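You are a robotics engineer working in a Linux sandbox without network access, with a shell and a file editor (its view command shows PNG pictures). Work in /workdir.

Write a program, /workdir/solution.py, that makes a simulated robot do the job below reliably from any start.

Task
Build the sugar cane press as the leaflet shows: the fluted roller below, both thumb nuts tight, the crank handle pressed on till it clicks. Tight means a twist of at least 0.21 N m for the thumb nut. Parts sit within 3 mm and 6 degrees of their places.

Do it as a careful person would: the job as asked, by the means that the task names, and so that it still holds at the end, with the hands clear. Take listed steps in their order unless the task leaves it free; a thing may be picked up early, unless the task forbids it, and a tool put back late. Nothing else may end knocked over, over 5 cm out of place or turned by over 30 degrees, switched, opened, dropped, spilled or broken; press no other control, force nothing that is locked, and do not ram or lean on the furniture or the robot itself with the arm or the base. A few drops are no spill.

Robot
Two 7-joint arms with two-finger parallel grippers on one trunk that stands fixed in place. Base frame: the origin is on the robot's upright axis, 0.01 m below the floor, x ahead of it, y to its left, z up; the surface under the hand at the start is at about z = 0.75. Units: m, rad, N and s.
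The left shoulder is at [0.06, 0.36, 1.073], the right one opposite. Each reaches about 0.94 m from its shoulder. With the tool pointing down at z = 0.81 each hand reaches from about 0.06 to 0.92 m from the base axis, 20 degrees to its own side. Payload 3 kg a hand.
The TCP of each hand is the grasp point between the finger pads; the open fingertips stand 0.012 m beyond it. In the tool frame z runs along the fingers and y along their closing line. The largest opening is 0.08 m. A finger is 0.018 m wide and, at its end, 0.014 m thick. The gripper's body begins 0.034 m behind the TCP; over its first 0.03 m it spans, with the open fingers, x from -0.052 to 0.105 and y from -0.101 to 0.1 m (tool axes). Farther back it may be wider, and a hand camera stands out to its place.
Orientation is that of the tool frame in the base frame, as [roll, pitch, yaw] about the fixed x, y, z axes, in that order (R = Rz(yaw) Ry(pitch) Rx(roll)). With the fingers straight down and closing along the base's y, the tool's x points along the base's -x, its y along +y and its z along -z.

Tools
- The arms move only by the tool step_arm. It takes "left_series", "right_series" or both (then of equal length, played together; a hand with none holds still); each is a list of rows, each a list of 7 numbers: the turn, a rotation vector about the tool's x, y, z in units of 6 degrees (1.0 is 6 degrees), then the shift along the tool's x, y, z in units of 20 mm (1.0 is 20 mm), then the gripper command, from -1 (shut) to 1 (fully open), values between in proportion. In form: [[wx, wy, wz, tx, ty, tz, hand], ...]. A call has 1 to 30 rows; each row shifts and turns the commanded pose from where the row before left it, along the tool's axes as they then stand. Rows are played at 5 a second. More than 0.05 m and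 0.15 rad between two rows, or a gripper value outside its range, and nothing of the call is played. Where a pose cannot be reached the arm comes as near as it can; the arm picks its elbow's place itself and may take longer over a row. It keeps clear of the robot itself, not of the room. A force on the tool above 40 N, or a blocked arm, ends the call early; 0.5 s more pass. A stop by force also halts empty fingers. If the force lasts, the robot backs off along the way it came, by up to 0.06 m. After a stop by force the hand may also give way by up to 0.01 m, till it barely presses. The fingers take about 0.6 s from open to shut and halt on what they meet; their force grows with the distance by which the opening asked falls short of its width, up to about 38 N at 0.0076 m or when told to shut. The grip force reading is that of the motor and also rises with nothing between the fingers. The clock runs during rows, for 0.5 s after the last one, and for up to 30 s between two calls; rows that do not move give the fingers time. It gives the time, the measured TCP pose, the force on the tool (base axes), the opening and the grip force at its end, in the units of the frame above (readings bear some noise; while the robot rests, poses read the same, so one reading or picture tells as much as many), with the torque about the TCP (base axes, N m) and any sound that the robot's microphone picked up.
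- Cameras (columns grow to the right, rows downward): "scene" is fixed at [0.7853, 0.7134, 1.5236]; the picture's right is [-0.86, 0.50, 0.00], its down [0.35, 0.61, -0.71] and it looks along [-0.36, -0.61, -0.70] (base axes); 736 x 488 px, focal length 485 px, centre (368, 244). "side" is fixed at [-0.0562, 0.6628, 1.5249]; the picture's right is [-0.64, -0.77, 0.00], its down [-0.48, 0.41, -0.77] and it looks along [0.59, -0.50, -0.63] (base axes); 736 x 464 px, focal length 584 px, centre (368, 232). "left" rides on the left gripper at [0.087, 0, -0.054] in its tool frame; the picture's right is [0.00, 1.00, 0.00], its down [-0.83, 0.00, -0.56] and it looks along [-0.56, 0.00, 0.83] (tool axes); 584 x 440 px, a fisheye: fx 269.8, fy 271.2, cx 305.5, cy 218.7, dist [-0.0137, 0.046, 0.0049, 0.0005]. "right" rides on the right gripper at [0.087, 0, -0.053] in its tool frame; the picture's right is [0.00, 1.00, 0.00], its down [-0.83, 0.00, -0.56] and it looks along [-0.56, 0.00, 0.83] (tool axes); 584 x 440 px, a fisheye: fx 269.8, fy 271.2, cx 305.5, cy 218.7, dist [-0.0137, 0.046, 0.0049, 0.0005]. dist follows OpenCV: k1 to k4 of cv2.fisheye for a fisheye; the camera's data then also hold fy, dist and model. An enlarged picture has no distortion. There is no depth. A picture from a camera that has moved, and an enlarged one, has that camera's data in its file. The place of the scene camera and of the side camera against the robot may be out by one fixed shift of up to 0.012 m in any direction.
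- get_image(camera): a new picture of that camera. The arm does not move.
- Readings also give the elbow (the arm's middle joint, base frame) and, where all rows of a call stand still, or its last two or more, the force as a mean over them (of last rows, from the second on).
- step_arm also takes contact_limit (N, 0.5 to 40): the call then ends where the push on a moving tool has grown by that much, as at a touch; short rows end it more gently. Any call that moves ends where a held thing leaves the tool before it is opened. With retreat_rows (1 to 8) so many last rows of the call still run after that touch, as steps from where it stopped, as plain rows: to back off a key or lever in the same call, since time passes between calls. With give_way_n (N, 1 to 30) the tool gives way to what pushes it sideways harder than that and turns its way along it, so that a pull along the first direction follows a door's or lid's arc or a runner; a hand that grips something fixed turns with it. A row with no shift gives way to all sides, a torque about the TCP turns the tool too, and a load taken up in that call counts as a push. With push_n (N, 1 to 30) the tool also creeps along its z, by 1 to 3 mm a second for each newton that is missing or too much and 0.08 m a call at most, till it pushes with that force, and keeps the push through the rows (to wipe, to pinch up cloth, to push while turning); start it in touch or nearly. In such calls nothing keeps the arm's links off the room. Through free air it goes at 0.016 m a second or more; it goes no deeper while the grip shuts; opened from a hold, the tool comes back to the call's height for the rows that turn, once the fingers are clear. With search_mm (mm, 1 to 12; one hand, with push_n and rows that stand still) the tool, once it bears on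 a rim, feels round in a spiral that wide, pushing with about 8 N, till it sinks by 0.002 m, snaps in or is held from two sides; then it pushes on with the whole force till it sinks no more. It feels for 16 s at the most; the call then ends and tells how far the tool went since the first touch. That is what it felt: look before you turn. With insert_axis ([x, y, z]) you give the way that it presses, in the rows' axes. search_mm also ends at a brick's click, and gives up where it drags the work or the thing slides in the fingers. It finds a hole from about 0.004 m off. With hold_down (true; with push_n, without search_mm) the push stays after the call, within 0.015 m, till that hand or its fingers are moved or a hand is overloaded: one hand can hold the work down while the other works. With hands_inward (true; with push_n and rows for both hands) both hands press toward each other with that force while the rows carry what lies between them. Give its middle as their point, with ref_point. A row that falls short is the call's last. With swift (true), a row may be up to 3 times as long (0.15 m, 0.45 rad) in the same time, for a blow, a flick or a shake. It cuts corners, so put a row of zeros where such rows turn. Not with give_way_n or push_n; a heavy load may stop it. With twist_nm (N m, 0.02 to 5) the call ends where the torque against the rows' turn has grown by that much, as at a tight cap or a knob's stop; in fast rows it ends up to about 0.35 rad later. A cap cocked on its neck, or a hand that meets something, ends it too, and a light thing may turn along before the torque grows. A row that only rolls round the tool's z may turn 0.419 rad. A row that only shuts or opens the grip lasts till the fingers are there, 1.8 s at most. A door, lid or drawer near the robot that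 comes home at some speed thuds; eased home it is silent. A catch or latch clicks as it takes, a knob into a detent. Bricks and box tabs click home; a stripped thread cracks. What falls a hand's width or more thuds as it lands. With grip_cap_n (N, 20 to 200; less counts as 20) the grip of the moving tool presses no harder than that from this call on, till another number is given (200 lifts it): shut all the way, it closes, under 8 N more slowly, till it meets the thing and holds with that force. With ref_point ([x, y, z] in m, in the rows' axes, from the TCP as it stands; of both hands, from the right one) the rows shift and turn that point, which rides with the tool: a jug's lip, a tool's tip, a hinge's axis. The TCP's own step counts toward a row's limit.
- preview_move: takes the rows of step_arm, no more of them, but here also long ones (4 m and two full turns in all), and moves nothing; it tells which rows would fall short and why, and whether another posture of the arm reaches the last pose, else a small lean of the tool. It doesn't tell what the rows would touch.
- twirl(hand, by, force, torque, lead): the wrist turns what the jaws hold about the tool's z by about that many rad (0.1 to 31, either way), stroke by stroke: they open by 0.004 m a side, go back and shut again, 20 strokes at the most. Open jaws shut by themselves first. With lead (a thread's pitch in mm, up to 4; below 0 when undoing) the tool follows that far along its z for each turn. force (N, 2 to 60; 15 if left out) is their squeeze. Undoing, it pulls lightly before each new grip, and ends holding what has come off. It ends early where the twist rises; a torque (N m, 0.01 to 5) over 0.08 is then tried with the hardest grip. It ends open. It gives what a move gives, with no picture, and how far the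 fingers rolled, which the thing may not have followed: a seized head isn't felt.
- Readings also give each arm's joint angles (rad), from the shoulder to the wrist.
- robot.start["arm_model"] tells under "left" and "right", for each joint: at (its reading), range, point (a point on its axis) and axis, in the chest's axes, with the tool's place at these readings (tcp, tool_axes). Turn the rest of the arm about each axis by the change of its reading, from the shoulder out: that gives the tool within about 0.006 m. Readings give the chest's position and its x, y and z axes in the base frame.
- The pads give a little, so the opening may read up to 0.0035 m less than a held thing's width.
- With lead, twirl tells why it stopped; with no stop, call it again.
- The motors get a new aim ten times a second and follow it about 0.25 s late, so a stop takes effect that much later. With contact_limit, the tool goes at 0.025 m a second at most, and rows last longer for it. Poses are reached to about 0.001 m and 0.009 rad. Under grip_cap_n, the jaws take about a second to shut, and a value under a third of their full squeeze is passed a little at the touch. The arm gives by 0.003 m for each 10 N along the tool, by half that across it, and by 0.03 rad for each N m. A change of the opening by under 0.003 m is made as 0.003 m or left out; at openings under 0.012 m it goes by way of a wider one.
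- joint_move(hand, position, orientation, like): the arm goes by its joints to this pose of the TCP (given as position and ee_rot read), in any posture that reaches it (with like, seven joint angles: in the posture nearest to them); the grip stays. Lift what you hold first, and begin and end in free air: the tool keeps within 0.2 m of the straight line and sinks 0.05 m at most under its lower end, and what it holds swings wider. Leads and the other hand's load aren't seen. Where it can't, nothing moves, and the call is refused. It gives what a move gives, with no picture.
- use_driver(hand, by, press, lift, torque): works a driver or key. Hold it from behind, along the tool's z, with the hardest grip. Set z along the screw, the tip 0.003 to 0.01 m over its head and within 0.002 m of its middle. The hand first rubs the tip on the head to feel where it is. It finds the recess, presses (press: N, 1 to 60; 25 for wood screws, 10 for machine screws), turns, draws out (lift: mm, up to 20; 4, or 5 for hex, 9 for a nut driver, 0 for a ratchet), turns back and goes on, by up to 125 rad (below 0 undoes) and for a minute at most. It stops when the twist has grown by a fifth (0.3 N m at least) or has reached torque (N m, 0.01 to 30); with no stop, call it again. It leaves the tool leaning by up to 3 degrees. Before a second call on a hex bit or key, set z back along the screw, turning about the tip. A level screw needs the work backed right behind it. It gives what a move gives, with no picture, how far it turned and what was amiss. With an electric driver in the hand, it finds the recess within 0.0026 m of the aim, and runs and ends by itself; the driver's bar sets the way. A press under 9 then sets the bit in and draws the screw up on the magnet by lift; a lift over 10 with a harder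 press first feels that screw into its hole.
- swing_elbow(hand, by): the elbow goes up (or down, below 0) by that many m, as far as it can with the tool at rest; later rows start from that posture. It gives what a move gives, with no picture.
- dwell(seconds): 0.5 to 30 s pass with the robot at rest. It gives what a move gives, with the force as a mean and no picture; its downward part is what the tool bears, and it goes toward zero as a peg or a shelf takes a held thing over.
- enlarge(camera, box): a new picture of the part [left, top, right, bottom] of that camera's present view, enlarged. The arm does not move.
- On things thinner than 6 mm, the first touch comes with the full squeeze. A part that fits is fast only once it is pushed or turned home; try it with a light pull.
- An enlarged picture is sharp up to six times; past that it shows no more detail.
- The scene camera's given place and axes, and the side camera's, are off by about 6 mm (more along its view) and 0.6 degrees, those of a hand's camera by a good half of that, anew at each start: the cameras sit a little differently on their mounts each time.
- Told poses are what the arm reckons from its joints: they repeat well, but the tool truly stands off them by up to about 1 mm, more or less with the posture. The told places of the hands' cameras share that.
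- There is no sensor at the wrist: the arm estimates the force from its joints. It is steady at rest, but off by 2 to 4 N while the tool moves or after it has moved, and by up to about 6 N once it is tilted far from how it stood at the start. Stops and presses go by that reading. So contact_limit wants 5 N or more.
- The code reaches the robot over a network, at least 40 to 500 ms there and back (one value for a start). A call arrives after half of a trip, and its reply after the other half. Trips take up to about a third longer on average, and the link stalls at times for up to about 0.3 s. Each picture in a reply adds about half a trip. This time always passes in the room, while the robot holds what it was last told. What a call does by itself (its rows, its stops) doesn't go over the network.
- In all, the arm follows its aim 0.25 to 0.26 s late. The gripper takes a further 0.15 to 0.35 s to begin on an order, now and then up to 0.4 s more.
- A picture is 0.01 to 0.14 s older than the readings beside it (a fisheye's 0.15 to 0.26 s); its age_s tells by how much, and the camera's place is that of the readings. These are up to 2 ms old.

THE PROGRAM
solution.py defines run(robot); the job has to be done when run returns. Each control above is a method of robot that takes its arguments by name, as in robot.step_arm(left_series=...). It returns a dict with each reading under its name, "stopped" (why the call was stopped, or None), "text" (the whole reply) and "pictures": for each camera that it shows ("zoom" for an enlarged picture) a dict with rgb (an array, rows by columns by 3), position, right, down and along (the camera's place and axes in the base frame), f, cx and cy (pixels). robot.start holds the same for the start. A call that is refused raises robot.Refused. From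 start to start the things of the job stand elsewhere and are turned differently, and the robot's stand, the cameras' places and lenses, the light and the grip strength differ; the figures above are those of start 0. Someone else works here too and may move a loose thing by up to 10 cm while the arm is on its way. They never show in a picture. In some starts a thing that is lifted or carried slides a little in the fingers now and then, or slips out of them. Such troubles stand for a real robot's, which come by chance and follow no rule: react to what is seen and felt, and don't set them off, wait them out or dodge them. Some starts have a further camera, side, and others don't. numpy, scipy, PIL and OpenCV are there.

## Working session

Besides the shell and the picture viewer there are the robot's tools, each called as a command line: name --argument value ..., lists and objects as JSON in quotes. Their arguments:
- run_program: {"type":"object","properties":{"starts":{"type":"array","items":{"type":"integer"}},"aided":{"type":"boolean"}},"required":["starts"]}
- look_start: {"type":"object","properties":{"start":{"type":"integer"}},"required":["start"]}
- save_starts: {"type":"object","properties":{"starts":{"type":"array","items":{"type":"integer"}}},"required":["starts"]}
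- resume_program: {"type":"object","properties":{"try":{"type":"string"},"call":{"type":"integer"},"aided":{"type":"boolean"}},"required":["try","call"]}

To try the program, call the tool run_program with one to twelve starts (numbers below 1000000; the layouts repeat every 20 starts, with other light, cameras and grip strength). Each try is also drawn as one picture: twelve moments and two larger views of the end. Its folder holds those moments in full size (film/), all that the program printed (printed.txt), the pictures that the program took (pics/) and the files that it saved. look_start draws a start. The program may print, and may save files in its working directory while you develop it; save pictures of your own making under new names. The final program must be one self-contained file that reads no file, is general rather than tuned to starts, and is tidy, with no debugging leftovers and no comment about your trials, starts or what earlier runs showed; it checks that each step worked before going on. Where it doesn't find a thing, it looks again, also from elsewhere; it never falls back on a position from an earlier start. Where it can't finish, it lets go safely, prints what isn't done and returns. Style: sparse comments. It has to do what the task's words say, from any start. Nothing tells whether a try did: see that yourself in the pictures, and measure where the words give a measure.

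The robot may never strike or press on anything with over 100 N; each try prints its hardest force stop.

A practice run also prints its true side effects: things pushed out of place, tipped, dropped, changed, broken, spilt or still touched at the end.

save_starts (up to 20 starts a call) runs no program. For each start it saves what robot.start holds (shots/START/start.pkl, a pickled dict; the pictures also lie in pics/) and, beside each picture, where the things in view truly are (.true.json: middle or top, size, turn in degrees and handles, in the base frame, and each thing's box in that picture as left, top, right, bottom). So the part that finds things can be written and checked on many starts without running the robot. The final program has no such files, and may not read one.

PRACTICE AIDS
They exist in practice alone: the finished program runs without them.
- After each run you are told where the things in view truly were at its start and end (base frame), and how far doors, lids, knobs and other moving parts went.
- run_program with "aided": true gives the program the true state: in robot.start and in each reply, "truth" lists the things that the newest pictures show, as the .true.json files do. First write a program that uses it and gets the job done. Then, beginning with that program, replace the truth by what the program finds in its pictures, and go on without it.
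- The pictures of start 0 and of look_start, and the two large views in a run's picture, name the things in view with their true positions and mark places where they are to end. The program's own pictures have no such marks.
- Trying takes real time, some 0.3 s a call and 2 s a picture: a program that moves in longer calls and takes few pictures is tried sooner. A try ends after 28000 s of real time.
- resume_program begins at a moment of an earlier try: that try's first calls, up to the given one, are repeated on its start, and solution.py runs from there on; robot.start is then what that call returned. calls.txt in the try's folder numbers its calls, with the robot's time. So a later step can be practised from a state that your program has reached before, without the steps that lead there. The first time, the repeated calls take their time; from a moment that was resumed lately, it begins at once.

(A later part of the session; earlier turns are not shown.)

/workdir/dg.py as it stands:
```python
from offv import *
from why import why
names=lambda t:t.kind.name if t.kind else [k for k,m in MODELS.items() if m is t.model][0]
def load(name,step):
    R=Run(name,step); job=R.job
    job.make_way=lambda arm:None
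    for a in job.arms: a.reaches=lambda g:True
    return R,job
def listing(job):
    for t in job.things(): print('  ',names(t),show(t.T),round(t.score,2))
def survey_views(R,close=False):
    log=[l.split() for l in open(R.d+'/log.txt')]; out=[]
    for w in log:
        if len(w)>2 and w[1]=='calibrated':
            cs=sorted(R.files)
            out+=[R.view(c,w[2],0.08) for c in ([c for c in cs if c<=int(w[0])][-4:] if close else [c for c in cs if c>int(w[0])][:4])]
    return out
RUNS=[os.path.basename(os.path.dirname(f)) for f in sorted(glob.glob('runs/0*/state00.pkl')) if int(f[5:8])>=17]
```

```bash
cd /workdir && cat src/c_vision.py; cat src/x_dev.py src/x_run.py mk.py final.py lg.sh ed.py
```

```text
# ---------------------------------------------------------------- seeing

def edge_field(lab, blur):
    """Per pixel, the direction of the colour edge as (cos, sin) of twice its angle, scaled by its clarity."""
    gx, gy = cv2.Scharr(lab, -1, 1, 0) / 32, cv2.Scharr(lab, -1, 0, 1) / 32
    xx, yy, xy = (cv2.GaussianBlur(dot(a, b), (0, 0), blur) for a, b in ((gx, gx), (gy, gy), (gx, gy)))
    return np.dstack([xx - yy, 2 * xy]) / (xx + yy + 1.6 ** 2)[..., None]


def sample(image, pixels, how=cv2.INTER_LINEAR):
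    pixels = pixels.astype(np.float32)
    return cv2.remap(image, pixels[..., 0], pixels[..., 1], how)


def grid(**axes):
    """All nudges over the given (half range, step) of x, y, z, rx, ry, rz."""
    spans = [axes.get(name, (0, 1)) for name in ("x", "y", "z", "rx", "ry", "rz")]
    values = [np.arange(-round(half / step), round(half / step) + 1) * step for half, step in spans]
    return np.stack(np.meshgrid(*values), -1).reshape(-1, 6).astype(float)


def plane(xs, ys, z):
    return np.stack(np.meshgrid(xs, ys, z), -1)[:, :, 0]


def in_axes(turn):
    return np.kron(np.eye(2), turn)


class View:
    """An undistorted picture; mount is the camera's offset from its told place, shared by all its views."""

    def __init__(self, picture, mount, hand):
        u, _, v = np.linalg.svd(np.c_[picture["right"], picture["down"], picture["along"]])
        self.told, self.mount, self.hand = pose(picture["position"], u @ v), mount, hand
        self.f, self.centre = picture["f"], np.array([picture["cx"], picture["cy"]]) - 0.5
        lab = cv2.cvtColor(np.asarray(picture["rgb"], np.float32) / 255, cv2.COLOR_RGB2Lab)
        self.lab = cv2.GaussianBlur(lab, (0, 0), 0.7)
        self.size = np.array(lab.shape[1::-1])
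        self.fields = {}
        self.picture, self.call = picture, DEV["calls"]  #dev

    @property
    def T(self):
        return self.told @ pose(self.mount[:3], spin(self.mount[3:]))

    def project(self, points):
        local = carry(inv(self.T), points)
        return local[..., :2] / np.maximum(local[..., 2:], 1e-3) * self.f + self.centre

    def shows(self, points):
        pixels = self.project(points)
        return ((pixels > 3) & (pixels < self.size - 4)).all(-1)

    def sees(self, points, screens):
        """Which points are in the picture and hidden neither by the screens nor by the hand."""
        seen = self.shows(points)
        for screen in [*screens, self.hand]:
            seen[seen] = ~screen.hides(points[seen], self.T[:3, 3])
        return seen

    def unexplained(self, things):
        """A mask without the edges of the things."""
        mask = np.ones(self.lab.shape[:2], np.float32)
        for thing in things:
            for u, v in Outline(thing.model, thing.T, self, most=9000).placed(thing.T)[1].round().astype(int):
                mask[v - 1:v + 2, u - 1:u + 2] = 0
        return mask

    def pixel_size(self, point):
        return max(carry(inv(self.T), point)[2], 0.03) / self.f

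    def along_sight(self, point, steps):
        """The nudges with their rise turned into the line of sight."""
        sight = point - self.T[:3, 3]
        return steps + steps[:, 2:3] * np.r_[sight[:2] / sight[2], 0, 0, 0, 0]

    def field(self, level):
        if level not in self.fields:
            lab = self.lab
            for _ in range(level):
                lab = cv2.pyrDown(lab)
            self.fields[level] = edge_field(lab / np.float32(1.25 ** level), 0.7)
        return self.fields[level]

    def nearest_edges(self, pixels, normals, reach):
        """Signed distance along each normal to the likeliest edge, and that edge's clarity."""
        steps = np.arange(-np.ceil(reach) - 1, np.ceil(reach) + 1.01, 0.5)
        line = pixels[:, None] + steps[:, None] * normals[:, None]
        beside = (normals[:, ::-1] * [1.5, -1.5])[:, None]
        colours = sum(sample(self.lab, line + k * beside, cv2.INTER_CUBIC) for k in (-1, 0, 1)) / 3
        slope, steps = np.linalg.norm(colours[:, 2:] - colours[:, :-2], axis=2), steps[2:-2]
        before, here, after = slope[:, :-2], slope[:, 1:-1], slope[:, 2:]
        merit = ((here > before) & (here >= after)) * here ** 0.7 * np.exp(-0.5 * (steps / (0.6 * reach)) ** 2)
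        best = np.arange(len(pixels)), merit.argmax(1)
        a, b, c = before[best], here[best], after[best]
        distance = steps[best[1]] + 0.5 * np.clip(0.5 * (a - c) / (a - 2 * b + c - 1e-9), -1, 1)
        return distance, np.clip((b - 0.8) / 2.2, 0, 1) * (merit[best] > 0)


class Outline:
    """The edge points of a model that one view can show."""

    def __init__(self, model, T, view, screens=(), most=700):
        self.view, eye = view, view.T[:3, 3]
        index, points, rim = model.outline(carry(inv(T), eye))
        keep = view.sees(carry(T, points), screens)
        sight = unit(carry(inv(T), eye) - points)
        length = np.linalg.norm(np.cross(model.tangent[index], sight), axis=1)
        keep = np.flatnonzero(keep & (length > 0.15))
        keep = keep[::len(keep) // most + 1]
        self.points, self.tangents = points[keep], model.tangent[index[keep]]
        self.weights = np.where(rim[keep], 1, 0.4) * length[keep]
        self.pixel = view.pixel_size(carry(T, self.points.mean(0) if len(keep) else model.middle))

    def level(self, size):
        """How often the picture has to be halved for pixels of this size."""
        return int(np.clip(np.round(np.log2(size / self.pixel)), 0, 4))

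    def placed(self, T):
        points = carry(T, self.points)
        pixels = self.view.project(points)
        along = unit(self.view.project(carry(T, self.points + 1e-4 * self.tangents)) - pixels)
        return points, pixels, along[:, ::-1] * [-1, 1]


def outlines(model, T, views, screens=(), most=700):
    found = [Outline(model, T, view, screens, most) for view in views]
    return [outline for outline in found if len(outline.points) >= 15]


def sweep(model, T, views, steps, grain, screens=(), pivot=None):
    """The best of many trial nudges of T about the pivot; grain is how far apart they lie."""
    pivot = carry(T, model.middle) if pivot is None else pivot
    turns, total = spin(steps[:, 3:]), np.zeros(len(steps))
    for outline in outlines(model, T, views, screens, 250):
        points, _, n = outline.placed(T)
        level = outline.level(grain / 2)
        pixels = outline.view.project((points - pivot) @ turns.transpose(0, 2, 1) + pivot + steps[:, None, :3])
        wanted = np.c_[n[:, 0] ** 2 - n[:, 1] ** 2, 2 * n[:, 0] * n[:, 1]]
        total += dot(sample(outline.view.field(level), pixels / 2 ** level), wanted) @ outline.weights
    best = np.argmax(total - 1e-6 * np.abs(steps).sum(1))
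    return pose(pivot + steps[best, :3], turns[best]) @ pose(-pivot) @ T


def fit(model, T, views, spread, reach, screens=(), axes=np.eye(3), expected=None):
    """Pulls the model onto the edges within reach. Gives its pose, the share of edges met and their information."""
    expected = T if expected is None else expected
    prior = in_axes(axes) @ np.diag(1 / np.square(spread)) @ in_axes(axes).T
    for k, scale in enumerate((1, 0.8, 0.6, 0.45, 0.3, 0.2, 0, 0)):
        if k in (0, 3):
            seen = outlines(model, T, views, screens)
        information, pull, met, count = np.zeros((6, 6)), np.zeros(6), 0.0, 1e-9
        for outline in seen:
            view = outline.view
            window = max(2.5, max(reach * scale, 2 * model.rough) / outline.pixel)
            points, pixels, normals = outline.placed(T)
            miss, clarity = view.nearest_edges(pixels, normals, window)
            slope = np.stack([dot(view.project(points + 1e-6 * e) - pixels, normals) for e in np.eye(3)], 1) / 1e-6
            rows = np.c_[slope, np.cross(points - T[:3, 3], slope)]
            weight = outline.weights * clarity / (1 + (2.5 * miss / window) ** 2) ** 2 / (0.5 * window) ** 2
            information += rows.T @ (rows * weight[:, None])
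            pull += rows.T @ (weight * miss)
            if scale == 0:
                level = outline.level(model.rough)
                field = sample(view.field(level), (pixels + miss[:, None] * normals)[None] / 2 ** level)[0]
                wanted = np.c_[normals[:, 0] ** 2 - normals[:, 1] ** 2, 2 * normals[:, 0] * normals[:, 1]]
                met += outline.weights @ (clarity * (np.abs(miss) < 0.6 * window) * (dot(unit(field), wanted) > 0.75))
                count += outline.weights.sum()
        T = nudged(T, np.linalg.solve(information + prior, pull + prior @ offset(T, expected)))
    return T, met / count, information


ON_TABLE = np.array([0.02, 0.02, 0.0004, 0.002, 0.002, 0.3])
STANDING = np.array([0.005, 0.005, 0.002, 0.0005, 0.0005, 0.1])
GRIPPED = np.array([0.001, 0.001, 0.001, 0.005, 0.01, 0.01])
ANCHORED = np.array([0.002, 0.002, 0.001, 0.001, 0.001, 0.002])
RESTING = np.array([0.002, 0.002, 0.00005, 0.002, 0.002, 0.02])
GUIDED = np.array([0.0002, 0.0002, 0.003, 0.005, 0.005, 0.005])
HINGED = np.array([0.001, 0.002, 0.001, 0.002, 0.1, 0.002])
LOOSE = np.array([0.01, 0.01, 0.01, 0.02, 0.02, 0.1])


class Chart:
    """Edges of several views, drawn on level planes over the table, for finding shapes anywhere on it."""
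    CELL, BINS = 1.5 * MM, 12

    def __init__(self, views, table, screens=(), known=()):
        self.table, self.sheets, self.layers = table, [], {}
        fine = self.CELL / 2
        for view in views:
            eye = view.T[:3, 3]
            rays = np.c_[(np.array(SIGNS).clip(0) * view.size - view.centre) / view.f, np.ones(4)] @ view.T[:3, :3].T
            corners = eye[:2] + np.clip(rays[:, :2] / np.maximum(-rays[:, 2:], 0.05), -1.1, 1.1) * (eye[2] - table)
            origin = corners.min(0)
            xs, ys = (np.arange(a, b + 8 * fine, fine) for a, b in zip(origin, corners.max(0)))
            pixels = np.array([view.project(plane(xs, [y], table))[0] for y in ys], np.float32)
            unexplained = sample(view.unexplained(known), pixels)
            field = cv2.pyrDown(edge_field(sample(view.lab, pixels), 1.0) * unexplained[..., None])
            points = plane(xs[2::4], ys[2::4], table)
            slant = np.linalg.norm((points - eye)[..., :2], axis=2) / (eye[2] - table)
            valid = cv2.erode(view.sees(points, screens).astype(np.uint8), None)
            weight = cv2.resize((valid / (0.15 + slant ** 2)).astype(np.float32), field.shape[1::-1])
            self.sheets.append((np.dstack([field * weight[..., None], weight]), origin, eye))
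        self.origin = np.min([origin for _, origin, _ in self.sheets], 0)
        far = np.max([origin + np.array(sheet.shape[1::-1]) * self.CELL for sheet, origin, _ in self.sheets], 0)
        self.size = tuple(int(n) for n in (far - self.origin) / self.CELL)

    def layer(self, level):
        """For each edge direction, how well it is met at level * 4 mm over the table."""
        if level not in self.layers:
            total = 0
            for sheet, origin, eye in self.sheets:
                scale = 1 - level * 4 * MM / (eye[2] - self.table)
                corner = (eye[:2] + (origin - eye[:2]) * scale - self.origin) / self.CELL
                total = total + cv2.warpAffine(sheet, np.c_[np.eye(2) * scale, corner], self.size)
            field = total[..., :2] / (total[..., 2:] + 1e-3)
            angles = np.arange(self.BINS, dtype=np.float32) * np.float32(2 * np.pi / self.BINS)
            self.layers[level] = [np.maximum(100 * (field[..., 0] * np.cos(a) + field[..., 1] * np.sin(a)), -40)
                                  .astype(np.int8) for a in angles]
        return self.layers[level]

    def candidates(self, model, face, period, count):
        """The likeliest places of a model that lies on the given face."""
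        face = shift(*-carry(face, model.middle)[:2]) @ face
        index, points, rim = model.outline(carry(inv(face), [0.002, 0.003, 5.0]))
        points, tangents = carry(face, points), model.tangent[index] @ face[:3, :3].T
        keep = np.flatnonzero(rim & (np.abs(tangents[:, 2]) < 0.9))
        angles = np.arctan2(tangents[keep, 1], tangents[keep, 0]) + np.pi / 2
        rarity = np.cumsum((np.cos(2 * (angles[:, None] - angles)) > 0.5).sum(1) ** -0.6)
        chosen = np.searchsorted(rarity, (np.arange(64) + 0.5) / 64 * rarity[-1])
        points, angles = points[keep[chosen]], angles[chosen]
        radius = np.hypot(*points[:, :2].T).max()
        pad, (width, height) = int(radius / self.CELL) + 2, self.size
        yaws = np.linspace(0, period, int(np.ceil(period / min(9 * DEG, 2.6 * self.CELL / radius))), endpoint=False)
        best, turn = np.full((height, width), -9999, np.int16), np.zeros((height, width), np.int16)
        layers = [self.layer(round(z / (4 * MM))) for z in points[:, 2]]
        for k, yaw in enumerate(yaws):
            total = np.zeros((height + 2 * pad, width + 2 * pad), np.int16)
            cells = pad - np.round(carry(rz(yaw), points)[:, :2] / self.CELL).astype(int)
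            bins = np.round((angles + yaw) * self.BINS / np.pi).astype(int) % self.BINS
            for (u, v), b, layer in zip(cells, bins, layers):
                total[v:v + height, u:u + width] += layer[b]
            total = total[pad:-pad, pad:-pad]
            np.copyto(turn, k, where=total > best)
            np.maximum(best, total, out=best)
        found = []
        for _ in range(count):
            v, u = np.unravel_index(best.argmax(), best.shape)
            T = shift(*(self.origin + np.array([u, v]) * self.CELL), self.table) @ rz(yaws[turn[v, u]]) @ face
            found.append(Thing(model, T, score=best[v, u] / 6400))
            cv2.circle(best, (int(u), int(v)), 10, -9999, -1)
        return found


def best_views(model, T, views, screens, share=0.55):
    points = carry(T, model.point[::len(model.point) // 40])
    shares = np.array([view.sees(points, screens).mean() for view in views])
    distances = [np.linalg.norm(view.T[:3, 3] - T[:3, 3]) for view in views]
    return [views[k] for k in np.argsort(distances - shares)[:3] if shares[k] > share]


def find_frame(views, table):
    """The press frame in any of the views, or None; the table's height need only be roughly known."""
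    found = []
    for view in views:
        for guess in Chart([view], table).candidates(FRAME, UPRIGHT, np.pi, 3):
            for S in HALF_TURN:
                steps = grid(x=(0.008, 0.002), y=(0.008, 0.002), z=(0.03, 0.01), rz=(3 * DEG, 1.5 * DEG))
                trial = sweep(FRAME, guess.T @ S, [view], view.along_sight(guess.T[:3, 3], steps), 0.003)
                trial, score, _ = fit(FRAME, trial, [view], LOOSE, 0.004)
                found.append(Thing(FRAME, trial, score=score * view.shows(carry(trial, FRAME.point[::9])).mean()))
    best = max(found, key=lambda thing: thing.score)
    return best if best.score > 0.4 else None


def calibrate(frame, views, mount):
    """Sets the camera's mount from views of the frame. Gives the frame's pose, or None if they don't agree."""
    sightings = []
< truncated lines 280-286 >
...alg.inv(doubt)).T))
    if len(sightings) < 3:
        return None

    def misfit(x):
        camera = pose(x[:3], spin(x[3:6]))
        errors = [weight @ offset(nudged(frame, x[6:]), told @ camera @ seen) for told, seen, weight in sightings]
        return np.concatenate(errors + [x[:3] / 0.005, x[3:6] / 0.008])

    solution = least_squares(misfit, np.zeros(12), loss="soft_l1", f_scale=2.0, x_scale=MM)
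    if np.median(np.abs(solution.fun)) > 2:
        return None
    mount[:] = solution.x[:6]
    return nudged(frame, solution.x[6:])


def find_leaflet(views, frame):
    """The leaflet behind the frame, by how much whiter it is just inside its rim than just outside."""
    def rim(inset):
        foot = [(-96 + inset, y, max(1.8 * inset, 0)) for y in range(-200, 201, 20)]
        sides = [(-96 + 0.562 * z, a * (210 - inset), z) for z in range(10, 200, 12) for a in (1, -1)]
        return np.array(foot + sides) * MM

    T = frame @ shift(x=0.3)
    whiteness = [view.lab[..., 0] - np.hypot(view.lab[..., 1], view.lab[..., 2]) for view in views]
    for steps, inset in ((grid(x=(0.1, 0.005), y=(0.15, 0.15), rz=(25 * DEG, 2 * DEG)), 5),
                         (grid(y=(0.3, 0.004)), 5),
                         (grid(x=(0.008, MM), y=(0.006, 0.002), rz=(2 * DEG, 0.4 * DEG)), 2)):
        trials = np.array([T @ nudged(np.eye(4), step) for step in steps])
        inner, outer = (rim(d) @ trials[:, :3, :3].transpose(0, 2, 1) + trials[:, None, :3, 3] for d in (inset, -inset))
        total = sum(((sample(white, view.project(inner)) - sample(white, view.project(outer))).clip(-15, 15)
                     * view.shows(inner) * view.shows(outer)).sum(1) for view, white in zip(views, whiteness))
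        T = trials[total.argmax()]
    return Thing(LEAFLET, T)


def likeness(kind, T, views, screens, usual=False, spread=ON_TABLE):
    """A part fitted near T, scored also by what tells it from its look-alikes."""
    T, score, _ = fit(kind.model, T, views, spread, 0.003, screens)

    def seen(model, at, front):
        return fit(model, at, views, ON_TABLE / 20, 0.002, [*screens, Thing(front, T)])[1]

    if kind is FLUTED:
        score += 0.6 * (min(seen(LONG_END, T, SMOOTH.model), 0.4) - 0.2)
    elif kind is SMOOTH:
        score -= 0.6 * (min(max(seen(LONG_END, T @ S, SMOOTH.model) for S in HALF_TURN), 0.4) - 0.2)
    elif kind is PLATE and usual:
        score = min(score + 0.1, (score + 2 * seen(PLATE_REST, T, PLATE.model)) / 3)
    return Thing(kind.model, T, kind, score, usual)


def on_bench_top(frame, point):
    place = carry(inv(frame), point)[:2]
    return (BENCH_TOP[0] < place).all() and (place < BENCH_TOP[1]).all()


def find_parts(views, frame, screens):
    """The parts that lie around the frame in their usual way, the clearest first."""
    chart, claims, found = Chart(views, frame[2, 3], screens), [], []
    steps = grid(x=(0.003, 0.0015), y=(0.003, 0.0015), rz=(6 * DEG, 2 * DEG))
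    for kind in ORDER:
        model, (lying, period) = kind.model, kind.faces[0]
        for guess in chart.candidates(model, shift(z=kind.raised) @ lying, period, 7):
            near, heart = best_views(model, guess.T, views, screens), carry(guess.T, model.heart)
            for S in HALF_TURN[:1 + (period > 4)] if near and on_bench_top(frame, heart) else ():
                T = sweep(model, pose(heart) @ S @ pose(-heart) @ guess.T, near, steps, 0.002, screens)
                claims.append(likeness(kind, T, near, screens, usual=True))
    for claim in sorted(claims, key=lambda claim: (0.45 - claim.score) * claim.model.radius ** 0.5):
        if claim.score > 0.5 and not any(claim.overlaps(other) for other in found + screens):
            found.append(claim)
    return sorted(found, key=lambda part: -part.score)


def home_in(kind, T, view, views, screens):
    """The best fit of a part that one view shows at about T, though nearer or leaning more or less."""
    model = kind.model
    steps = grid(x=(0.003, 0.0015), y=(0.003, 0.0015), z=(0.021, 0.003), rz=(4 * DEG, 4 * DEG)) + [0, 0, 0.009, 0, 0, 0]
    T = sweep(model, T, views, view.along_sight(carry(T, model.heart), steps), 0.003, screens)
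    scatter = np.random.default_rng(0).normal(size=(6, 900, 6)) * np.linspace(0, 1, 900)[:, None] ** 0.3
    lean = min(0.008 / model.radius, 12 * DEG)
    for k, steps in enumerate(scatter * [0.002, 0.002, 0.005, lean, lean, 0.3 * lean]):
        T = sweep(model, T, views, steps * 0.8 ** k, 0.004 * 0.8 ** k, screens)
    ways = [likeness(kind, T @ S, views, screens, spread=LOOSE) for S in HALF_TURN[:1 + (kind is FLUTED)]]
    return max(ways, key=lambda part: part.score)


def turn_over(kind, place, views, screens):
    """The best fit of a part at about this place on any of its faces, favoured a little over leaning ones."""
    model, found = kind.model, []
    steps = grid(x=(0.006, 0.002), y=(0.006, 0.002), z=(0.008, 0.004), rz=(12 * DEG, 6 * DEG))
    for face, period in kind.faces:
        for yaw in np.arange(0, period - 0.01, 30 * DEG):
            T = pose(place) @ rz(yaw) @ pose(turn=face[:3, :3]) @ pose(-model.middle)
            found.append(likeness(kind, sweep(model, T, views, steps, 0.002, screens), views, screens, spread=STANDING))
    best = max(found, key=lambda part: part.score)
    best.score += 0.03
    return best


def find_tumbled(kind, views, frame, things, lifts):
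    """Likely parts of this kind in any pose, with their lowest points about lifts above the table."""
    model, found = kind.model, []
    lean = np.arcsin(min(0.34, 0.02 / model.radius))
    turns = [UPRIGHT] + [about(k * lean) for about in (rx, ry) for k in (1, -1, 2, -2)]
    guesses = [[] for _ in kind.faces]
    for view, lift in itertools.product(views, lifts):
        chart = Chart([view], frame[2, 3] + lift, [thing for thing in things if thing.model is LEAFLET], things)
        for (alike, (face, period)), turn in itertools.product(zip(guesses, kind.faces), turns):
            places = chart.candidates(model, model.standing(turn @ face), max(period, np.pi / 2), 2)
            alike += [(guess, view) for guess in places if on_bench_top(frame, guess.middle)]
    for alike in guesses:
        tried = []
        for guess, view in sorted(alike, key=lambda pair: -pair[0].score):
            nearby = sum(np.linalg.norm(guess.middle - place) < 0.04 for place in tried)
            if len(tried) < 24 / len(guesses) and nearby < 4:
                tried.append(guess.middle)
                found.append(home_in(kind, guess.T, view, best_views(model, guess.T, views, things, 0.3), things))

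    def possible(part):
        cuts = (part.cuts(thing, 0.012 if thing.model in (LEAFLET, ROLLER_REST) else 0.003) for thing in things)
        return part.bottom > frame[2, 3] - 4 * MM and not any(cuts)

    found, tried = sorted(filter(possible, found), key=lambda part: -part.score), []
    for part in found if model.radius < 0.04 else ():
        if len(tried) < 3 and part.score > 0.3 and not any(map(part.overlaps, tried)):
            tried.append(turn_over(kind, part.middle, best_views(model, part.T, views, things, 0.3), things))
    return found + list(filter(possible, tried))

# ---- dev
import pickle, time, traceback, os, base64
np.set_printoptions(precision=2, suppress=True, linewidth=220)
UNITS = np.array([1 / MM] * 3 + [1 / DEG] * 3)
DEV = dict(calls=0, snaps=0, log=None, truth={}, t=0)
def note(*a):
    if DEV['log']: print("%4d" % DEV['calls'], *a, file=DEV['log'], flush=True)
def show(T): return np.r_[T[:3, 3] / MM, spin_of(T[:3, :3]) / DEG].round(1)
def snap(tag, view, *things):
    if not DEV['log']: return
    im = cv2.resize(np.ascontiguousarray(view.picture['rgb'][..., ::-1]), None, fx=1.5, fy=1.5, interpolation=cv2.INTER_CUBIC)
    for t, c in zip(things, [(0, 255, 0), (255, 255, 0)] * 9):
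        o = Outline(t.model, t.T, view, [x for x in things if x is not t], 5000)
        if len(o.points):
            for u, v in o.placed(t.T)[1]: cv2.circle(im, (int(round((u + .5) * 1.5 - .5)), int(round((v + .5) * 1.5 - .5))), 1, c, -1)
    DEV['snaps'] += 1
    cv2.imwrite("s%04d_%s.jpg" % (view.call, tag), im[::-1, ::-1], [1, 85])
class Spy:
    def __init__(self, robot): self.robot, self.start, self.Refused = robot, robot.start, robot.Refused
    def __getattr__(self, name):
        def f(**k):
            DEV['calls'] += 1
            try: r = getattr(self.robot, name)(**k)
            except self.Refused as e: note("REFUSED", name, e); raise
            if r.get('stopped') and 'as much as was asked' not in r['stopped']: note("STOP", name, r['stopped'])
            if name == 'preview_move' and 'fall short' in r['text']: note("PREVIEW", r['text'][:300].replace('\n', ' | '))
            if name == 'step_arm': [note("SHORT", l[:200]) for l in r['text'].split('\n') if 'out of reach' in l]
            for key in r:
                if 'sound' in key or 'hear' in key: note("SOUND", key, r[key])
            if 'truth' in r and DEV.get('lost') and name == 'enlarge':
                what, F = DEV.pop('lost'); DEV['calls'] += 1
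                seen = [t for x in (r['truth'], self.robot.get_image(camera='scene')['truth']) for t in (sum(x.values(), []) if isinstance(x, dict) else x)]
                for c, t in {tuple((carry(inv(F), t['centre']) / MM).round().astype(int).tolist()): t for t in seen if t['name'] == what}.items():
                    note("TRUE", what, c, ((np.array(t['foot_top_z']) - F[2, 3]) / MM).round(), round(t['yaw'] - heading(F) / DEG), 'tilt', t.get('tilt'))
            DEV['t'] = r.get('time_s', DEV['t'])
            for h in ('left', 'right'):
                if h + '_elbow' in r and abs(r[h + '_elbow'][1]) > DEV.get(h, 0.5) + 0.02: DEV[h] = abs(r[h + '_elbow'][1]); note("ELBOW", h, r[h + '_elbow'])
            return r
        return f
MODELS = dict(FRAME=FRAME, LEAFLET=LEAFLET, ROLLER_REST=ROLLER_REST, PLATE_REST=PLATE_REST, SURROUNDINGS=SURROUNDINGS)
def dump(job, step):
    if not DEV['log']: return
    pack = lambda L: [(ORDER.index(t.kind) if t.kind else [k for k, m in MODELS.items() if m is t.model][0], t.T, t.score, t.usual) for t in L]
    start = job.arms[0].robot.start
    slim = {k: v for k, v in start.items() if k not in ('pictures', 'text', 'truth')}
    slim['pictures'] = {h: dict(start['pictures'][h], rgb=start['pictures'][h]['rgb'].shape) for h in ('left', 'right')}
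    pickle.dump(dict(step=step, calls=DEV['calls'], start=slim, table=job.table, fixed=pack(job.fixed), built=pack(job.built), loose=pack(job.loose),
                     arms=[(a.mount, a.frame, a.opening) for a in job.arms]), open('state%02d.pkl' % step, 'wb'))
def restore(robot, d):
    now = robot.start
    for p in d['start']['pictures'].values(): p['rgb'] = np.zeros(p['rgb'], np.uint8)
    robot.start = d['start']; job = Assembly(robot)
    job.arms[0].state.update(now)
    un = lambda L: [Thing(ORDER[k].model, T, ORDER[k], s, f if isinstance(f, bool) else f == 0) if isinstance(k, int) else Thing(MODELS[k], T, None, s, f) for k, T, s, f in L]
    job.table, job.fixed, job.built, job.loose = d['table'], un(d['fixed']), un(d['built']), un(d['loose']); job.frame = job.fixed[0]
    for a, (m, f, o) in zip(job.arms, d['arms']): a.mount, a.frame, a.opening = m, f, o
    DEV['calls'] = d['calls']
    if hasattr(robot, 'robot'): job.arms[0].call('dwell', seconds=0.5)
    return job

def chaos(transfer, route):
    drops = DEV.get('drops', {})
    if DEV.get('step') in drops and not transfer.stopover:
        lo, hi = drops.pop(DEV['step']); arm = transfer.arm
        poses = arm.course(route, 0.03, 0.14, eased=False); k = max(4, min(int(DEV['rng'].uniform(lo, hi) + len(poses) * (lo < 0)), len(poses) + 4)); poses += poses[-1:] * 4
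        rows = arm.rows(poses[:k]); arm.opening = min(arm.width + (0.03 if transfer.part.kind is PAN else 0.012), 0.08)
        for r in rows[-4:]: r[6] = arm.opening / 0.04 - 1
        for i in range(-len(rows) // 30 * 30, 0, 30): arm.call("step_arm", **{arm.name + "_series": rows[i:i + 30 or None]})
        lost = Thing(transfer.part.model, transfer.T, transfer.part.kind)
        note("CHAOS", k, len(poses) - 4, show(inv(arm.frame) @ transfer.T)); DEV['lost'] = (lost.kind.name, arm.frame)
        raise Setback("test drop")
_print = print
def print(*a, **k):
    if k or not globals().get('DROPS'): _print(*a, **k)
def run(robot):
    DEV.update(log=open('log.txt', 'w'), calls=0, drops=dict(DROPS), rng=np.random.default_rng(int(robot.start['left_position'][0] * 1e4)))
    robot = Spy(robot); t0 = time.time()
    try:
        if STATE:
            d = pickle.loads(base64.b64decode(STATE)); job = restore(robot, d); first = d['step']
        else:
            job = Assembly(robot); job.survey(); first = 0
        DEV['job'] = job
        steps = [(kind, seat) for kind in ORDER for seat in kind.seats]
        for n in range(first, LAST):
            DEV['step'] = n; dump(job, n); note("STEP", n, steps[n][0].name, DEV['t'], round(time.time() - t0))
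            try: job.install(*steps[n])
            except Setback as e:
                note("FAILED", n, e)
                if not DROPS or n in (2, 3, 7) or job.carried: raise
                job.built.append(Thing(steps[n][0].model, shift(2.0), steps[n][0]))
        dump(job, LAST)
        for a in job.arms: job.park(a)
        note('DONE', DEV['t'], round(time.time() - t0))
    except Exception as e:
        traceback.print_exc(file=DEV['log']); print('EXC', e)
    DEV['log'].close()
import os,sys,base64,pickle
# mk.py LAST [run_dir step]
src=''.join(open('src/'+f).read() for f in ('a_geom.py','b_parts.py','c_vision.py','d_arm.py','e_task.py','x_dev.py'))
open('core.py','w').write(src)
st=''
if len(sys.argv)>2:
    b=open('runs/%s/state%02d.pkl'%(sys.argv[2],int(sys.argv[3])),'rb').read(); st=base64.b64encode(b).decode(); print('resume at call',pickle.loads(b)['calls'])
open('solution.py','w').write(src+'STATE=%r\nLAST=%s\nDROPS=%s\n'%(st,sys.argv[1],os.environ.get('DROPS','{}'))+open('src/x_run.py').read())
import re
src=''.join(open('src/'+f).read() for f in ('a_geom.py','b_parts.py','c_vision.py','d_arm.py','e_task.py'))
src=''.join(l for l in src.splitlines(True) if not l.rstrip().endswith('#dev'))
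src=re.sub(r'\n+(# -{20})',r'\n\n\n\1',src).rstrip()+'\n'
open('solution.py','w').write(src); print(len(src.splitlines()))
# lg.sh run start from to
grep -E "STEP|plan|SLID|SETBACK|CHAOS|TRUE|FAILED|guess|found|gone|ELBOW|SHORT|PREVIEW|REFUSED|handover|hung|DONE|STOP step${5:+|$5}" runs/$1_start$2/log.txt | awk -v a=$3 -v b=$4 '$1>=a && $1<=b' | grep -v 'test drop' | sed -E 's/ +/ /g; s/000000000+[0-9]//' | cut -c1-140
def edit(p,*pairs):
    s=open(p).read()
    for a,b in pairs:
        assert s.count(a)==1,(p,s.count(a),a)
        s=s.replace(a,b)
    open(p,'w').write(s)
def block(p,start,end,new):
    s=open(p).read(); assert s.count(start)==1,(s.count(start),start)
    i=s.index(start); j=s.index(end,i+len(start)) if end else len(s)
    open(p,'w').write(s[:i]+new+s[j:])
```

```bash
cd /workdir && cat src/a_geom.py; ls; ls runs 2>/dev/null | tail -20
```

```text
"""Builds the sugar cane press in the leaflet's order, guided by edge models of its parts."""
import contextlib
import dataclasses
import functools
import heapq
import itertools

import cv2
import numpy as np
from scipy.ndimage import maximum_filter1d
from scipy.optimize import least_squares
from scipy.spatial.transform import Rotation

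MM = 0.001
DEG = np.pi / 180


# ---------------------------------------------------------------- poses

def spin(vector):
    return Rotation.from_rotvec(vector).as_matrix()


def spin_of(matrix):
    return Rotation.from_matrix(matrix).as_rotvec()


def pose(position=(0, 0, 0), turn=np.eye(3)):
    T = np.eye(4)
    T[:3, :3], T[:3, 3] = turn, position
    return T


def shift(x=0.0, y=0.0, z=0.0):
    return pose((x, y, z))


def rx(angle):
    return pose(turn=spin((angle, 0, 0)))


def ry(angle):
    return pose(turn=spin((0, angle, 0)))


def rz(angle):
    return pose(turn=spin((0, 0, angle)))


def inv(T):
    return pose(-T[:3, :3].T @ T[:3, 3], T[:3, :3].T)


def carry(T, points):
    return np.asarray(points) @ T[:3, :3].T + T[:3, 3]


def nudged(T, step):
    """T shifted by step[:3] and turned by step[3:] about its own origin, both in the outer axes."""
    return pose(T[:3, 3] + step[:3], spin(step[3:]) @ T[:3, :3])


def offset(A, B):
    """The nudge that takes A to B."""
    return np.r_[B[:3, 3] - A[:3, 3], spin_of(B[:3, :3] @ A[:3, :3].T)]


def apart(A, B):
    step = offset(A, B)
    return np.linalg.norm(step[:3]), np.linalg.norm(step[3:])


def heading(T):
    return np.arctan2(T[1, 0], T[0, 0])


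def levelled(T):
    return pose(T[:3, 3]) @ rz(heading(T))


def unit(v):
    return v / np.maximum(np.linalg.norm(v, axis=-1, keepdims=True), 1e-12)


def dot(a, b):
    return np.einsum("...i,...i->...", a, b)


UP = np.array([0, 0, 1.0])
DOWN = ry(np.pi)


# ---------------------------------------------------------------- solid models

class Prism:
    """Outlines (mm; holes run clockwise) drawn out along one axis."""

    def __init__(self, loops, lo, hi, axis=2, bevel=0.0):
        self.loops = [np.asarray(loop, float) * MM for loop in loops]
        self.lo, self.hi = sorted((lo * MM, hi * MM))
        self.bevel = bevel * MM
        self.order = [(axis + 1) % 3, (axis + 2) % 3, axis]
        self.corner = np.vstack(self.loops)
        self.side = np.vstack([np.roll(loop, -1, 0) - loop for loop in self.loops])
        self.least, self.most = self.corner.min(0), self.corner.max(0)

    def edges(self, spacing):
        """Rows of point, tangent, the two faces' normals, smoothness and bevel."""
        rows, up, back = [], np.array([0, 0, 1.0]), np.argsort(self.order)

        def add(a, b, at, n1, n2, smooth):
            for t in at:
                vectors = (a + t * (b - a), unit(b - a), n1, n2)
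                rows.append(np.r_[np.concatenate([v[back] for v in vectors]), smooth, self.bevel * (not smooth)])

        def spread(length):
            n = max(1, round(length / spacing))
            return (np.arange(n) + 0.5) / n

        for loop in self.loops:
            sides = np.roll(loop, -1, 0) - loop
            normals = unit(np.c_[sides[:, 1], -sides[:, 0], 0 * sides[:, 0]])
            for i, (a, side, normal) in enumerate(zip(loop, sides, normals)):
                length = np.linalg.norm(side)
                smooth = normal @ normals[i - 1] > 0.9
                if not smooth or i % max(1, round(spacing / length)) == 0:
                    for z, cap in ((self.lo, -up), (self.hi, up)):
                        add(np.r_[a, z], np.r_[a + side, z], spread(length), normal, cap, False)
                if sides[i - 1] @ normal[:2] > 0:
                    add(np.r_[a, self.lo], np.r_[a, self.hi], spread(self.hi - self.lo), normal, normals[i - 1], smooth)
        return np.array(rows)

    def crossings(self, start, way):
        gap = self.corner - start[:, None]
        det = way[:, None, 0] * self.side[:, 1] - way[:, None, 1] * self.side[:, 0] + 1e-20
        t = (gap[..., 0] * self.side[:, 1] - gap[..., 1] * self.side[:, 0]) / det
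        s = (gap[..., 0] * way[:, None, 1] - gap[..., 1] * way[:, None, 0]) / det
        return ((t > 0) & (t < 1) & (s >= 0) & (s < 1)).sum(1)

    def encloses(self, flat):
        return self.crossings(flat, np.tile([1.0, 0.37], (len(flat), 1))) % 2 == 1

    def blocks(self, a, b):
        """Whether each segment from a to b passes through the solid."""
        way = (b - a)[:, self.order]
        a = a[:, self.order]
        ends = (np.array([[self.lo], [self.hi]]) - a[:, 2]) / (way[:, 2] + 1e-15)
        t0, t1 = np.maximum(ends.min(0), 0), np.minimum(ends.max(0), 1)
        p, q = a[:, :2] + t0[:, None] * way[:, :2], a[:, :2] + t1[:, None] * way[:, :2]
        hit = (t0 < t1) & (np.maximum(p, q) > self.least).all(1) & (np.minimum(p, q) < self.most).all(1)
        if hit.any():
            hit[hit] = (self.crossings(p[hit], (q - p)[hit]) > 0) | self.encloses(p[hit])
        return hit

    def distance(self, points, reach):
        """The least distance of the points from the solid (below 0 inside), or reach if that is less."""
        p = points[:, self.order]
        along = np.maximum(self.lo - p[:, 2], p[:, 2] - self.hi)
        near = (along < reach) & (np.maximum(self.least - p[:, :2], p[:, :2] - self.most).max(1) < reach)
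        if not near.any():
            return reach
        flat, along = p[near, :2], along[near]
        gap = flat[:, None] - self.corner
        t = np.clip(dot(gap, self.side) / dot(self.side, self.side), 0, 1)
        across = np.linalg.norm(gap - t[..., None] * self.side, axis=2).min(1) * (1 - 2 * self.encloses(flat))
        outside = np.hypot(np.maximum(along, 0), np.maximum(across, 0))
        return min(reach, (outside + np.minimum(np.maximum(along, across), 0)).min())


def arc(u, v, radius, start=0.0, end=352.5, step=7.5):
    angles = np.linspace(start, end, round(abs(end - start) / step) + 1) * DEG
    return list(zip(u + radius * np.cos(angles), v + radius * np.sin(angles)))


def rect(u0, u1, v0, v1):
    (u0, u1), (v0, v1) = sorted((u0, u1)), sorted((v0, v1))
    return [(u0, v0), (u1, v0), (u1, v1), (u0, v1)]


def rounded(u, v, radius):
    corners = ((1, 1), (-1, 1), (-1, -1), (1, -1))
    return [p for k, (a, b) in enumerate(corners)
            for p in arc(a * (u - radius), b * (v - radius), radius, 90 * k, 90 * k + 90, 15)]


def box(x0, x1, y0, y1, z0, z1, bevel=0.0):
    return Prism([rect(x0, x1, y0, y1)], z0, z1, bevel=bevel)


def disc(x, y, radius, z0, z1, bevel=0.0):
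    return Prism([arc(x, y, radius)], z0, z1, bevel=bevel)


def shaft(radius, y0, y1, x=0.0, bevel=0.0):
    return Prism([arc(0, x, radius)], y0, y1, axis=1, bevel=bevel)


class Model:
    """A union of prisms, with points along its edges; the true edges may stray from these by rough (mm)."""

    def __init__(self, solids, spacing=2.03, rough=0.3):
        self.solids, self.shells, self.rough = solids, [], rough * MM
        rows = []
        for solid in solids:
            edges = solid.edges(spacing * MM)
            point, n1, n2 = edges[:, :3], edges[:, 6:9], edges[:, 9:12]
            self.shells.append(point)
            buried = np.zeros(len(edges), bool)
            for probe in (point + (n1 - 0.5 * n2) * 0.2 * MM, point + (n2 - 0.5 * n1) * 0.2 * MM):
                for other in solids:
                    if other is not solid:
                        buried |= other.blocks(probe, probe + 1e-7)
            rows.append(edges[~buried])
        rows = np.vstack(rows)
        self.point, self.tangent, self.n1, self.n2 = (rows[:, k:k + 3] for k in (0, 3, 6, 9))
        self.smooth, self.bevel = rows[:, 12] > 0, rows[:, 13:]
        self.middle = (self.point.min(0) + self.point.max(0)) / 2
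        self.heart = (self.shells[0].min(0) + self.shells[0].max(0)) / 2
        self.radius = np.linalg.norm(self.point - self.middle, axis=1).max()

    def standing(self, turn):
        return shift(z=-carry(turn, self.point)[:, 2].min()) @ turn

    def hides(self, points, eye):
        hidden = np.zeros(len(points), bool)
        for solid in self.solids:
            hidden[~hidden] = solid.blocks(points[~hidden], eye[None])
        return hidden

    def outline(self, eye):
        """Index, place and is-a-silhouette of the edge points that can be seen from eye."""
        sight = unit(eye - self.point)
        f1, f2 = dot(self.n1, sight), dot(self.n2, sight)
        rim = (f1 > 0) != (f2 > 0)
        index = np.flatnonzero(rim | (~self.smooth & (np.minimum(f1, f2) > 0.06)))
        both = self.n1[index] + self.n2[index]
        free = ~self.hides(self.point[index] + both * 0.05 * MM, eye)
        index, both = index[free], both[free]
        out = unit(np.cross(self.tangent[index], sight[index]))
        out = np.where(rim[index, None], out * np.sign(dot(out, both))[:, None], unit(both))
        return index, self.point[index] + self.bevel[index] * (out - both), rim[index]

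    def distance(self, points, reach):
        points = points[np.linalg.norm(points - self.middle, axis=1) < self.radius + max(reach, 0)]
        for solid in self.solids if len(points) else ():
            reach = solid.distance(points, reach)
        return reach


__pycache__
build.sh
cases.py
cases30.pkl
chk.py
core.py
dg.py
ed.py
eye0.pkl
final.py
frames.pkl
l0.txt
l1.txt
lay.py
lg.sh
lib0.py
m1.py
m2.py
m3.py
marg.py
measure.py
mk.py
mont.py
o1.txt
o2.txt
off.py
offv.py
p1.py
p2.py
p3.py
p4.py
par.sh
pics
runs
shots
solution.py
src
src_v1
src_v2
src_v3
src_v4
src_v5
src_v6
src_v7
start0
starts.txt
sumc.py
t1.py
t10.py
t11.py
t12.py
t13.py
t14.py
t15.py
t16.py
t17.py
t18.py
t19.py
t2.py
t20.py
t21.py
t3.py
t4.py
t5.py
t6.py
t7.py
t8.py
t9.py
tile.py
tr.py
tri.py
why.py
038_start301
038_start302
038_start303
038_start304
038_start305
038_start306
038_start307
038_start308
038_start309
039_start301
039_start303
039_start308
040_start241
040_start243
040_start245
040_start247
040_start249
040_start251
040_start253
040_start255
```

```bash
cd /workdir && for d in runs/035_start* runs/036_start*; do echo -n "$(basename $d) "; awk '/STEP 0/{f=1} /STEP 1/{f=0} f&&/carry|plan/' $d/log.txt | sed -E 's/ +/ /g' | cut -c1-200| tr '\n' '|'; echo; done; cat lay.py; cat t16.py t17.py t20.py
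```

```text
035_start181  54 plan right cost 0.89 width 0.003 [488. 169. 754. 0. -0. 0. 237.] [ 458. -223. 761. 0. -0. 0. 85.]| 66 carry 30 [36, 36, 36, 36, 79, 101, 145, 215, 215, 215]|
035_start183  53 plan right cost 0.79 width 0.003 [430. 182. 766. -0. 0. 0. 35.] [ 465. -235. 775. 0. -0. 0. 86.]| 64 carry 31 [36, 43, 43, 43, 61, 88, 89, 215, 215, 216, 133]|
035_start185  53 plan left cost 0.85 width 0.003 [444. 459. 766. -4. 6. 0. 33.] [562. -53. 775. 7. -0. 0. -93.]| 63 carry 40 [35, 35, 36, 54, 55, 88, 89, 91, 90, 89, 214, 192, 214, 133]|
035_start187  53 plan right cost 0.72 width 0.003 [333. 186. 762. 0. 0. 0. 36.] [ 461. -141. 769. 0. 0. 0. 94.]| 64 carry 29 [36, 44, 44, 44, 44, 59, 216, 216, 216, 216]|
035_start189  53 plan right cost 0.28 width 0.003 [521. 224. 755. 0. 0. 0. -23.] [ 713. -222. 763. -0. -0. -0. -87.]| 64 carry 38 [35, 35, 35, 35, 35, 45, 59, 59, 59, 192, 215, 215, 215]|
035_start191  53 plan right cost 0.87 width 0.003 [338. 147. 757. -0. 0. 0. 30.] [ 582. -145. 766. -0. -0. -0. -86.]| 64 carry 30 [35, 35, 35, 85, 92, 192, 215, 215, 215, 215]|
035_start193  53 plan right cost 0.68 width 0.003 [371. 244. 755. -0. -0. -0. 100.] [453. -85. 763. 0. -0. 0. 84.]| 64 carry 30 [36, 36, 36, 72, 79, 62, 62, 216, 193, 216]|
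035_start195  54 plan left cost 0.75 width 0.003 [756. 153. 758. 5. 4. 0. -51.] [ 525. -175. 766. 7. -0. 0. -93.]| 57 plan right cost 1.42 width 0.003 [666. 63. 758. -11. -9. -0. 129.] [ 526. -163. 766. 14. -1. 0. -93.]| 67 carry 40 [36, 37, 38, 39, 110, 94, 47, 74, 103, 236, 236, 226, 220, 134]|
035_start197  54 plan right cost 0.76 width 0.003 [367. 312. 757. 0. 0. 0. 106.] [ 448. -125. 764. 0. -0. 0. 84.]| 65 carry 32 [37, 42, 42, 42, 44, 44, 51, 60, 217, 217, 217]|
035_start199  53 plan right cost 0.82 width 0.003 [365. 270. 759. 0. -0. 0. 78.] [ 419. -127. 768. 0. 0. 0. 91.]| 64 carry 31 [35, 35, 44, 61, 62, 88, 89, 216, 216, 215, 136]|
036_start200  53 plan right cost 0.53 width 0.003 [364. 216. 771. -0. -0. -0. 184.] [450. -11. 780. 0. 0. 0. 94.]| 64 carry 22 [36, 49, 59, 109, 135, 216, 215, 134]|
036_start202  54 plan right cost 0.77 width 0.003 [381. 255. 763. 0. 0. 0. 183.] [ 425. -117. 771. 0. 0. 0. 95.]| 65 carry 32 [35, 49, 58, 58, 61, 61, 61, 58, 215, 215, 215]|
036_start204  54 plan right cost 0.75 width 0.003 [306. 236. 770. 0. -0. 0. 83.] [ 428. -144. 778. 0. 0. 0. 91.]| 65 carry 30 [35, 35, 35, 44, 62, 89, 115, 215, 215, 215]|
036_start206  53 plan right cost 0.78 width 0.003 [328. 215. 766. 0. 0. 0. 74.] [ 406. -114. 775. 0. -0. 0. 88.]| 64 carry 27 [36, 36, 36, 36, 36, 115, 216, 216, 216]|
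036_start208  53 plan left cost 0.66 width 0.003 [442. 38. 768. 4. 6. 0. -31.] [ 653. -109. 777. 7. 0. 0. -88.]| 63 carry 24 [35, 43, 44, 55, 166, 215, 215, 215]|
036_start210  54 plan right cost 0.70 width 0.003 [354. 108. 760. -0. 0. 0. 7.] [ 507. -101. 769. 0. 0. 0. 95.]| 65 carry 22 [36, 59, 59, 135, 193, 193, 216, 133]|
036_start212  54 plan right cost 0.77 width 0.003 [336. 274. 759. 0. 0. 0. 4.] [ 425. -107. 767. 0. 0. 0. 93.]| 65 carry 28 [35, 43, 43, 61, 43, 52, 215, 215, 215, 134]|
036_start214  53 plan right cost 0.63 width 0.003 [533. 223. 771. 0. 0. 0. 140.] [ 512. -206. 779. 0. -0. 0. 83.]| 80 plan right cost 0.63 width 0.003 [434. 207. 771. 0. -1. 0. 140.] [ 512. -206. 779. 0. -0. 0. 83.]| 92 carry 30 [36, 36, 44, 62, 62, 62, 62, 216, 216, 216]|
036_start216  53 plan right cost 0.84 width 0.003 [616. 204. 755. 0. 0. 0. 157.] [ 660. -179. 763. 0. 0. 0. 92.]| 64 carry 31 [72, 72, 115, 143, 143, 143, 143, 217, 217, 217, 139]|
036_start218  54 plan right cost 0.71 width 0.003 [301. 307. 772. 0. 0. 0. 39.] [ 570. -175. 779. -0. -0. -0. -87.]| 61 plan right cost 0.71 width 0.003 [399. 222. 772. 0. 0. 0. 219.] [ 570. -175. 779. -0. -0. -0. -87.]| 72 carry 48 [36, 71, 56, 36, 58, 83, 89, 89, 89, 193, 193, 193, 216, 216, 216, 216]|
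# layouts from truth, for offline planning
import sys,types,glob
from core import *
import core
from tr import truth
def frames():
    if os.path.exists('frames.pkl'): return pickle.load(open('frames.pkl','rb'))
    out={}
    for s in range(20):
        st,T=truth(s)
        f=sorted(glob.glob(f'runs/01[079]_start{s}/state00.pkl'))
        if f: d=pickle.load(open(f[-1],'rb')); out[s]=(d['fixed'][0][1],d['fixed'][1][1],d['loose']); continue
        z=np.median([t['foot_top_z'][0] for t in T])
        F=find_frame([View(st['pictures'][c],np.zeros(6)) for c in ('scene','side') if c in st['pictures']],z)
        print(s,F and (show(F.T),F.score),len(T))
        if not F: continue
        F=levelled(F.T); F[2,3]=z; L=F@shift(0.29); loose=[]
        for t in T:
            c=np.array(t['centre'])
            if 'leaflet' in t['name'] and 'cane' in t['name']: L=shift(c[0],c[1],z)@rz((t['yaw']+90)*DEG)
            for i,k in enumerate(ORDER):
                if k.name==t['name']:
                    yaw=t['yaw'] if k is CRANK else (t['yaw']+90)%180-90 if k in (FLUTED,SMOOTH) else t['yaw']+90
                    P=rz(yaw*DEG)@k.faces[0][0]; m=carry(P,k.model.middle); loose.append((i,shift(c[0]-m[0],c[1]-m[1],z)@P,0.9,0))
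        out[s]=(F,L,loose)
    pickle.dump(out,open('frames.pkl','wb')); return out
def make(s):
    F,L,loose=frames()[s]; st,_=truth(s)
    job=Assembly(types.SimpleNamespace(start=st)); job.frame=Thing(FRAME,F); job.table=F[2,3]
    job.loose=[Thing(ORDER[k].model,T,ORDER[k],sc,True) for k,T,sc,f in loose]
    job.fixed=[job.frame,Thing(LEAFLET,L),Thing(SURROUNDINGS,F)]+[Thing(p.kind.rest,p.T) for p in job.loose if p.kind.rest]
    job.make_way=lambda arm:None
    for a in job.arms: a.reaches=lambda g:True; a.frame=F
    job.trace=[]
    def search(*a): raise Setback("in sight")
    job.search=search
    def pick(t): job.trace.append(t); job.loose.remove(t.part)
    def put(t,goal): t.part.T=goal; job.loose.append(t.part)
    job.pick,job.put_down,job.hand_over=pick,put,lambda t:job.trace.append(t.onward)
    return job
def step(job,kind,seat):
    job.trace.clear(); t0=time.time()
    goals=[job.frame.T@seat@ry(r*DEG) for r in ((0,20,-20,180,160,200) if kind is CRANK else (0,))]
    try: job.fetch(kind,seat); r=''
    except Setback as e: r='-' if 'in sight' in str(e) else 'FAIL'
    job.built.append(Thing(kind.model,goals[0],kind))
    return kind.name[:2]+':'+r+'>'.join('%s%s%.1f'%(t.arm.name[0].upper(),'(%s)'%t.part.kind.name[:2]*t.stopover,t.cost) for t in job.trace)+(' %ds'%(time.time()-t0) if time.time()-t0>8 else '')
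if __name__=='__main__':
    for s in map(int,sys.argv[1:]):
        if s not in frames(): continue
        job=make(s); print(s,*[step(job,k,seat) for k in ORDER for seat in k.seats],flush=True)
from dg import *
import lay
R,job=load(sys.argv[1],int(sys.argv[2])); job.trace=[]
def search(*a): raise Setback("in sight")
job.search=search
def pick(t): job.trace.append(t); job.loose.remove(t.part); print(t.arm.name,t.part.kind.name,t.away,t.opening,*((t.arm.split(T) * np.r_[UNITS, 1 / DEG]).round() for T in (t.grasp,t.goal@t.hold.G)))
def put(t,goal): t.part.T=goal; job.loose.append(t.part)
job.pick,job.put_down,job.hand_over=pick,put,lambda t:job.trace.append(t.onward)
STEPS=[(k,s) for k in ORDER for s in k.seats]
print(lay.step(job,*STEPS[len(job.built)]))
from dg import *
R,job=load(sys.argv[1],int(sys.argv[2]))
STEPS=[(k,s) for k in ORDER for s in k.seats]
kind,seat=STEPS[len(job.built)]
F=job.frame.T
for t in job.things(): print('  ',names(t),show(inv(F)@t.T),round(t.score,2))
for p in job.at_hand(kind):
    print(kind.name,show(inv(F)@p.T)); why(job,p,6)
from dg import *
for name,P in (('037_start232',[-32.3,428.3,29.6,-139.5,8.7,106.8]),('037_start220',[36.3,190.8,2.2,-86.7,55.8,87.1])):
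    R,job=load(name,10)
    F=job.frame.T
    plate=[p for p in job.loose if p.kind is PLATE][0]
    plate.T=F@pose(np.array(P[:3])*MM,spin(np.array(P[3:])*DEG)); plate.usual=False
    for t in job.things(): print('  ',names(t),show(t.T))
    ends=job.endings(PLATE,PLATE.seats[0])
    tr=next(t for t in job.transfers(plate,job.handovers(plate,ends)) if t.arm.name=='right')
    arm=tr.arm; job.loose.remove(plate)
    T=tr.grasp if tr.away is UP else pose(0.09*tr.away)@tr.grasp
    arm.state['right_position']=T[:3,3]; arm.state['right_ee_rot']=Rotation.from_matrix(T[:3,:3]).as_euler('xyz')
    route=job.low_routes(tr,tr.goal@inv(tr.held))[0]
    for k,T in enumerate(route):
        pts=carry(T,HAND_BODY)
        d={names(t):t.distance(pts,0.05) for t in job.things()}; n=min(d,key=d.get)
        fa=arm.postures([T])[2][0]
        print(k,(arm.split(T)*np.r_[UNITS,1/DEG]).round(),'table',round((pts[:,2].min()-job.table)/MM),n,round(d[n]/MM),'forearm',round(job.clearance(fa,reach=0.2)/MM))
```

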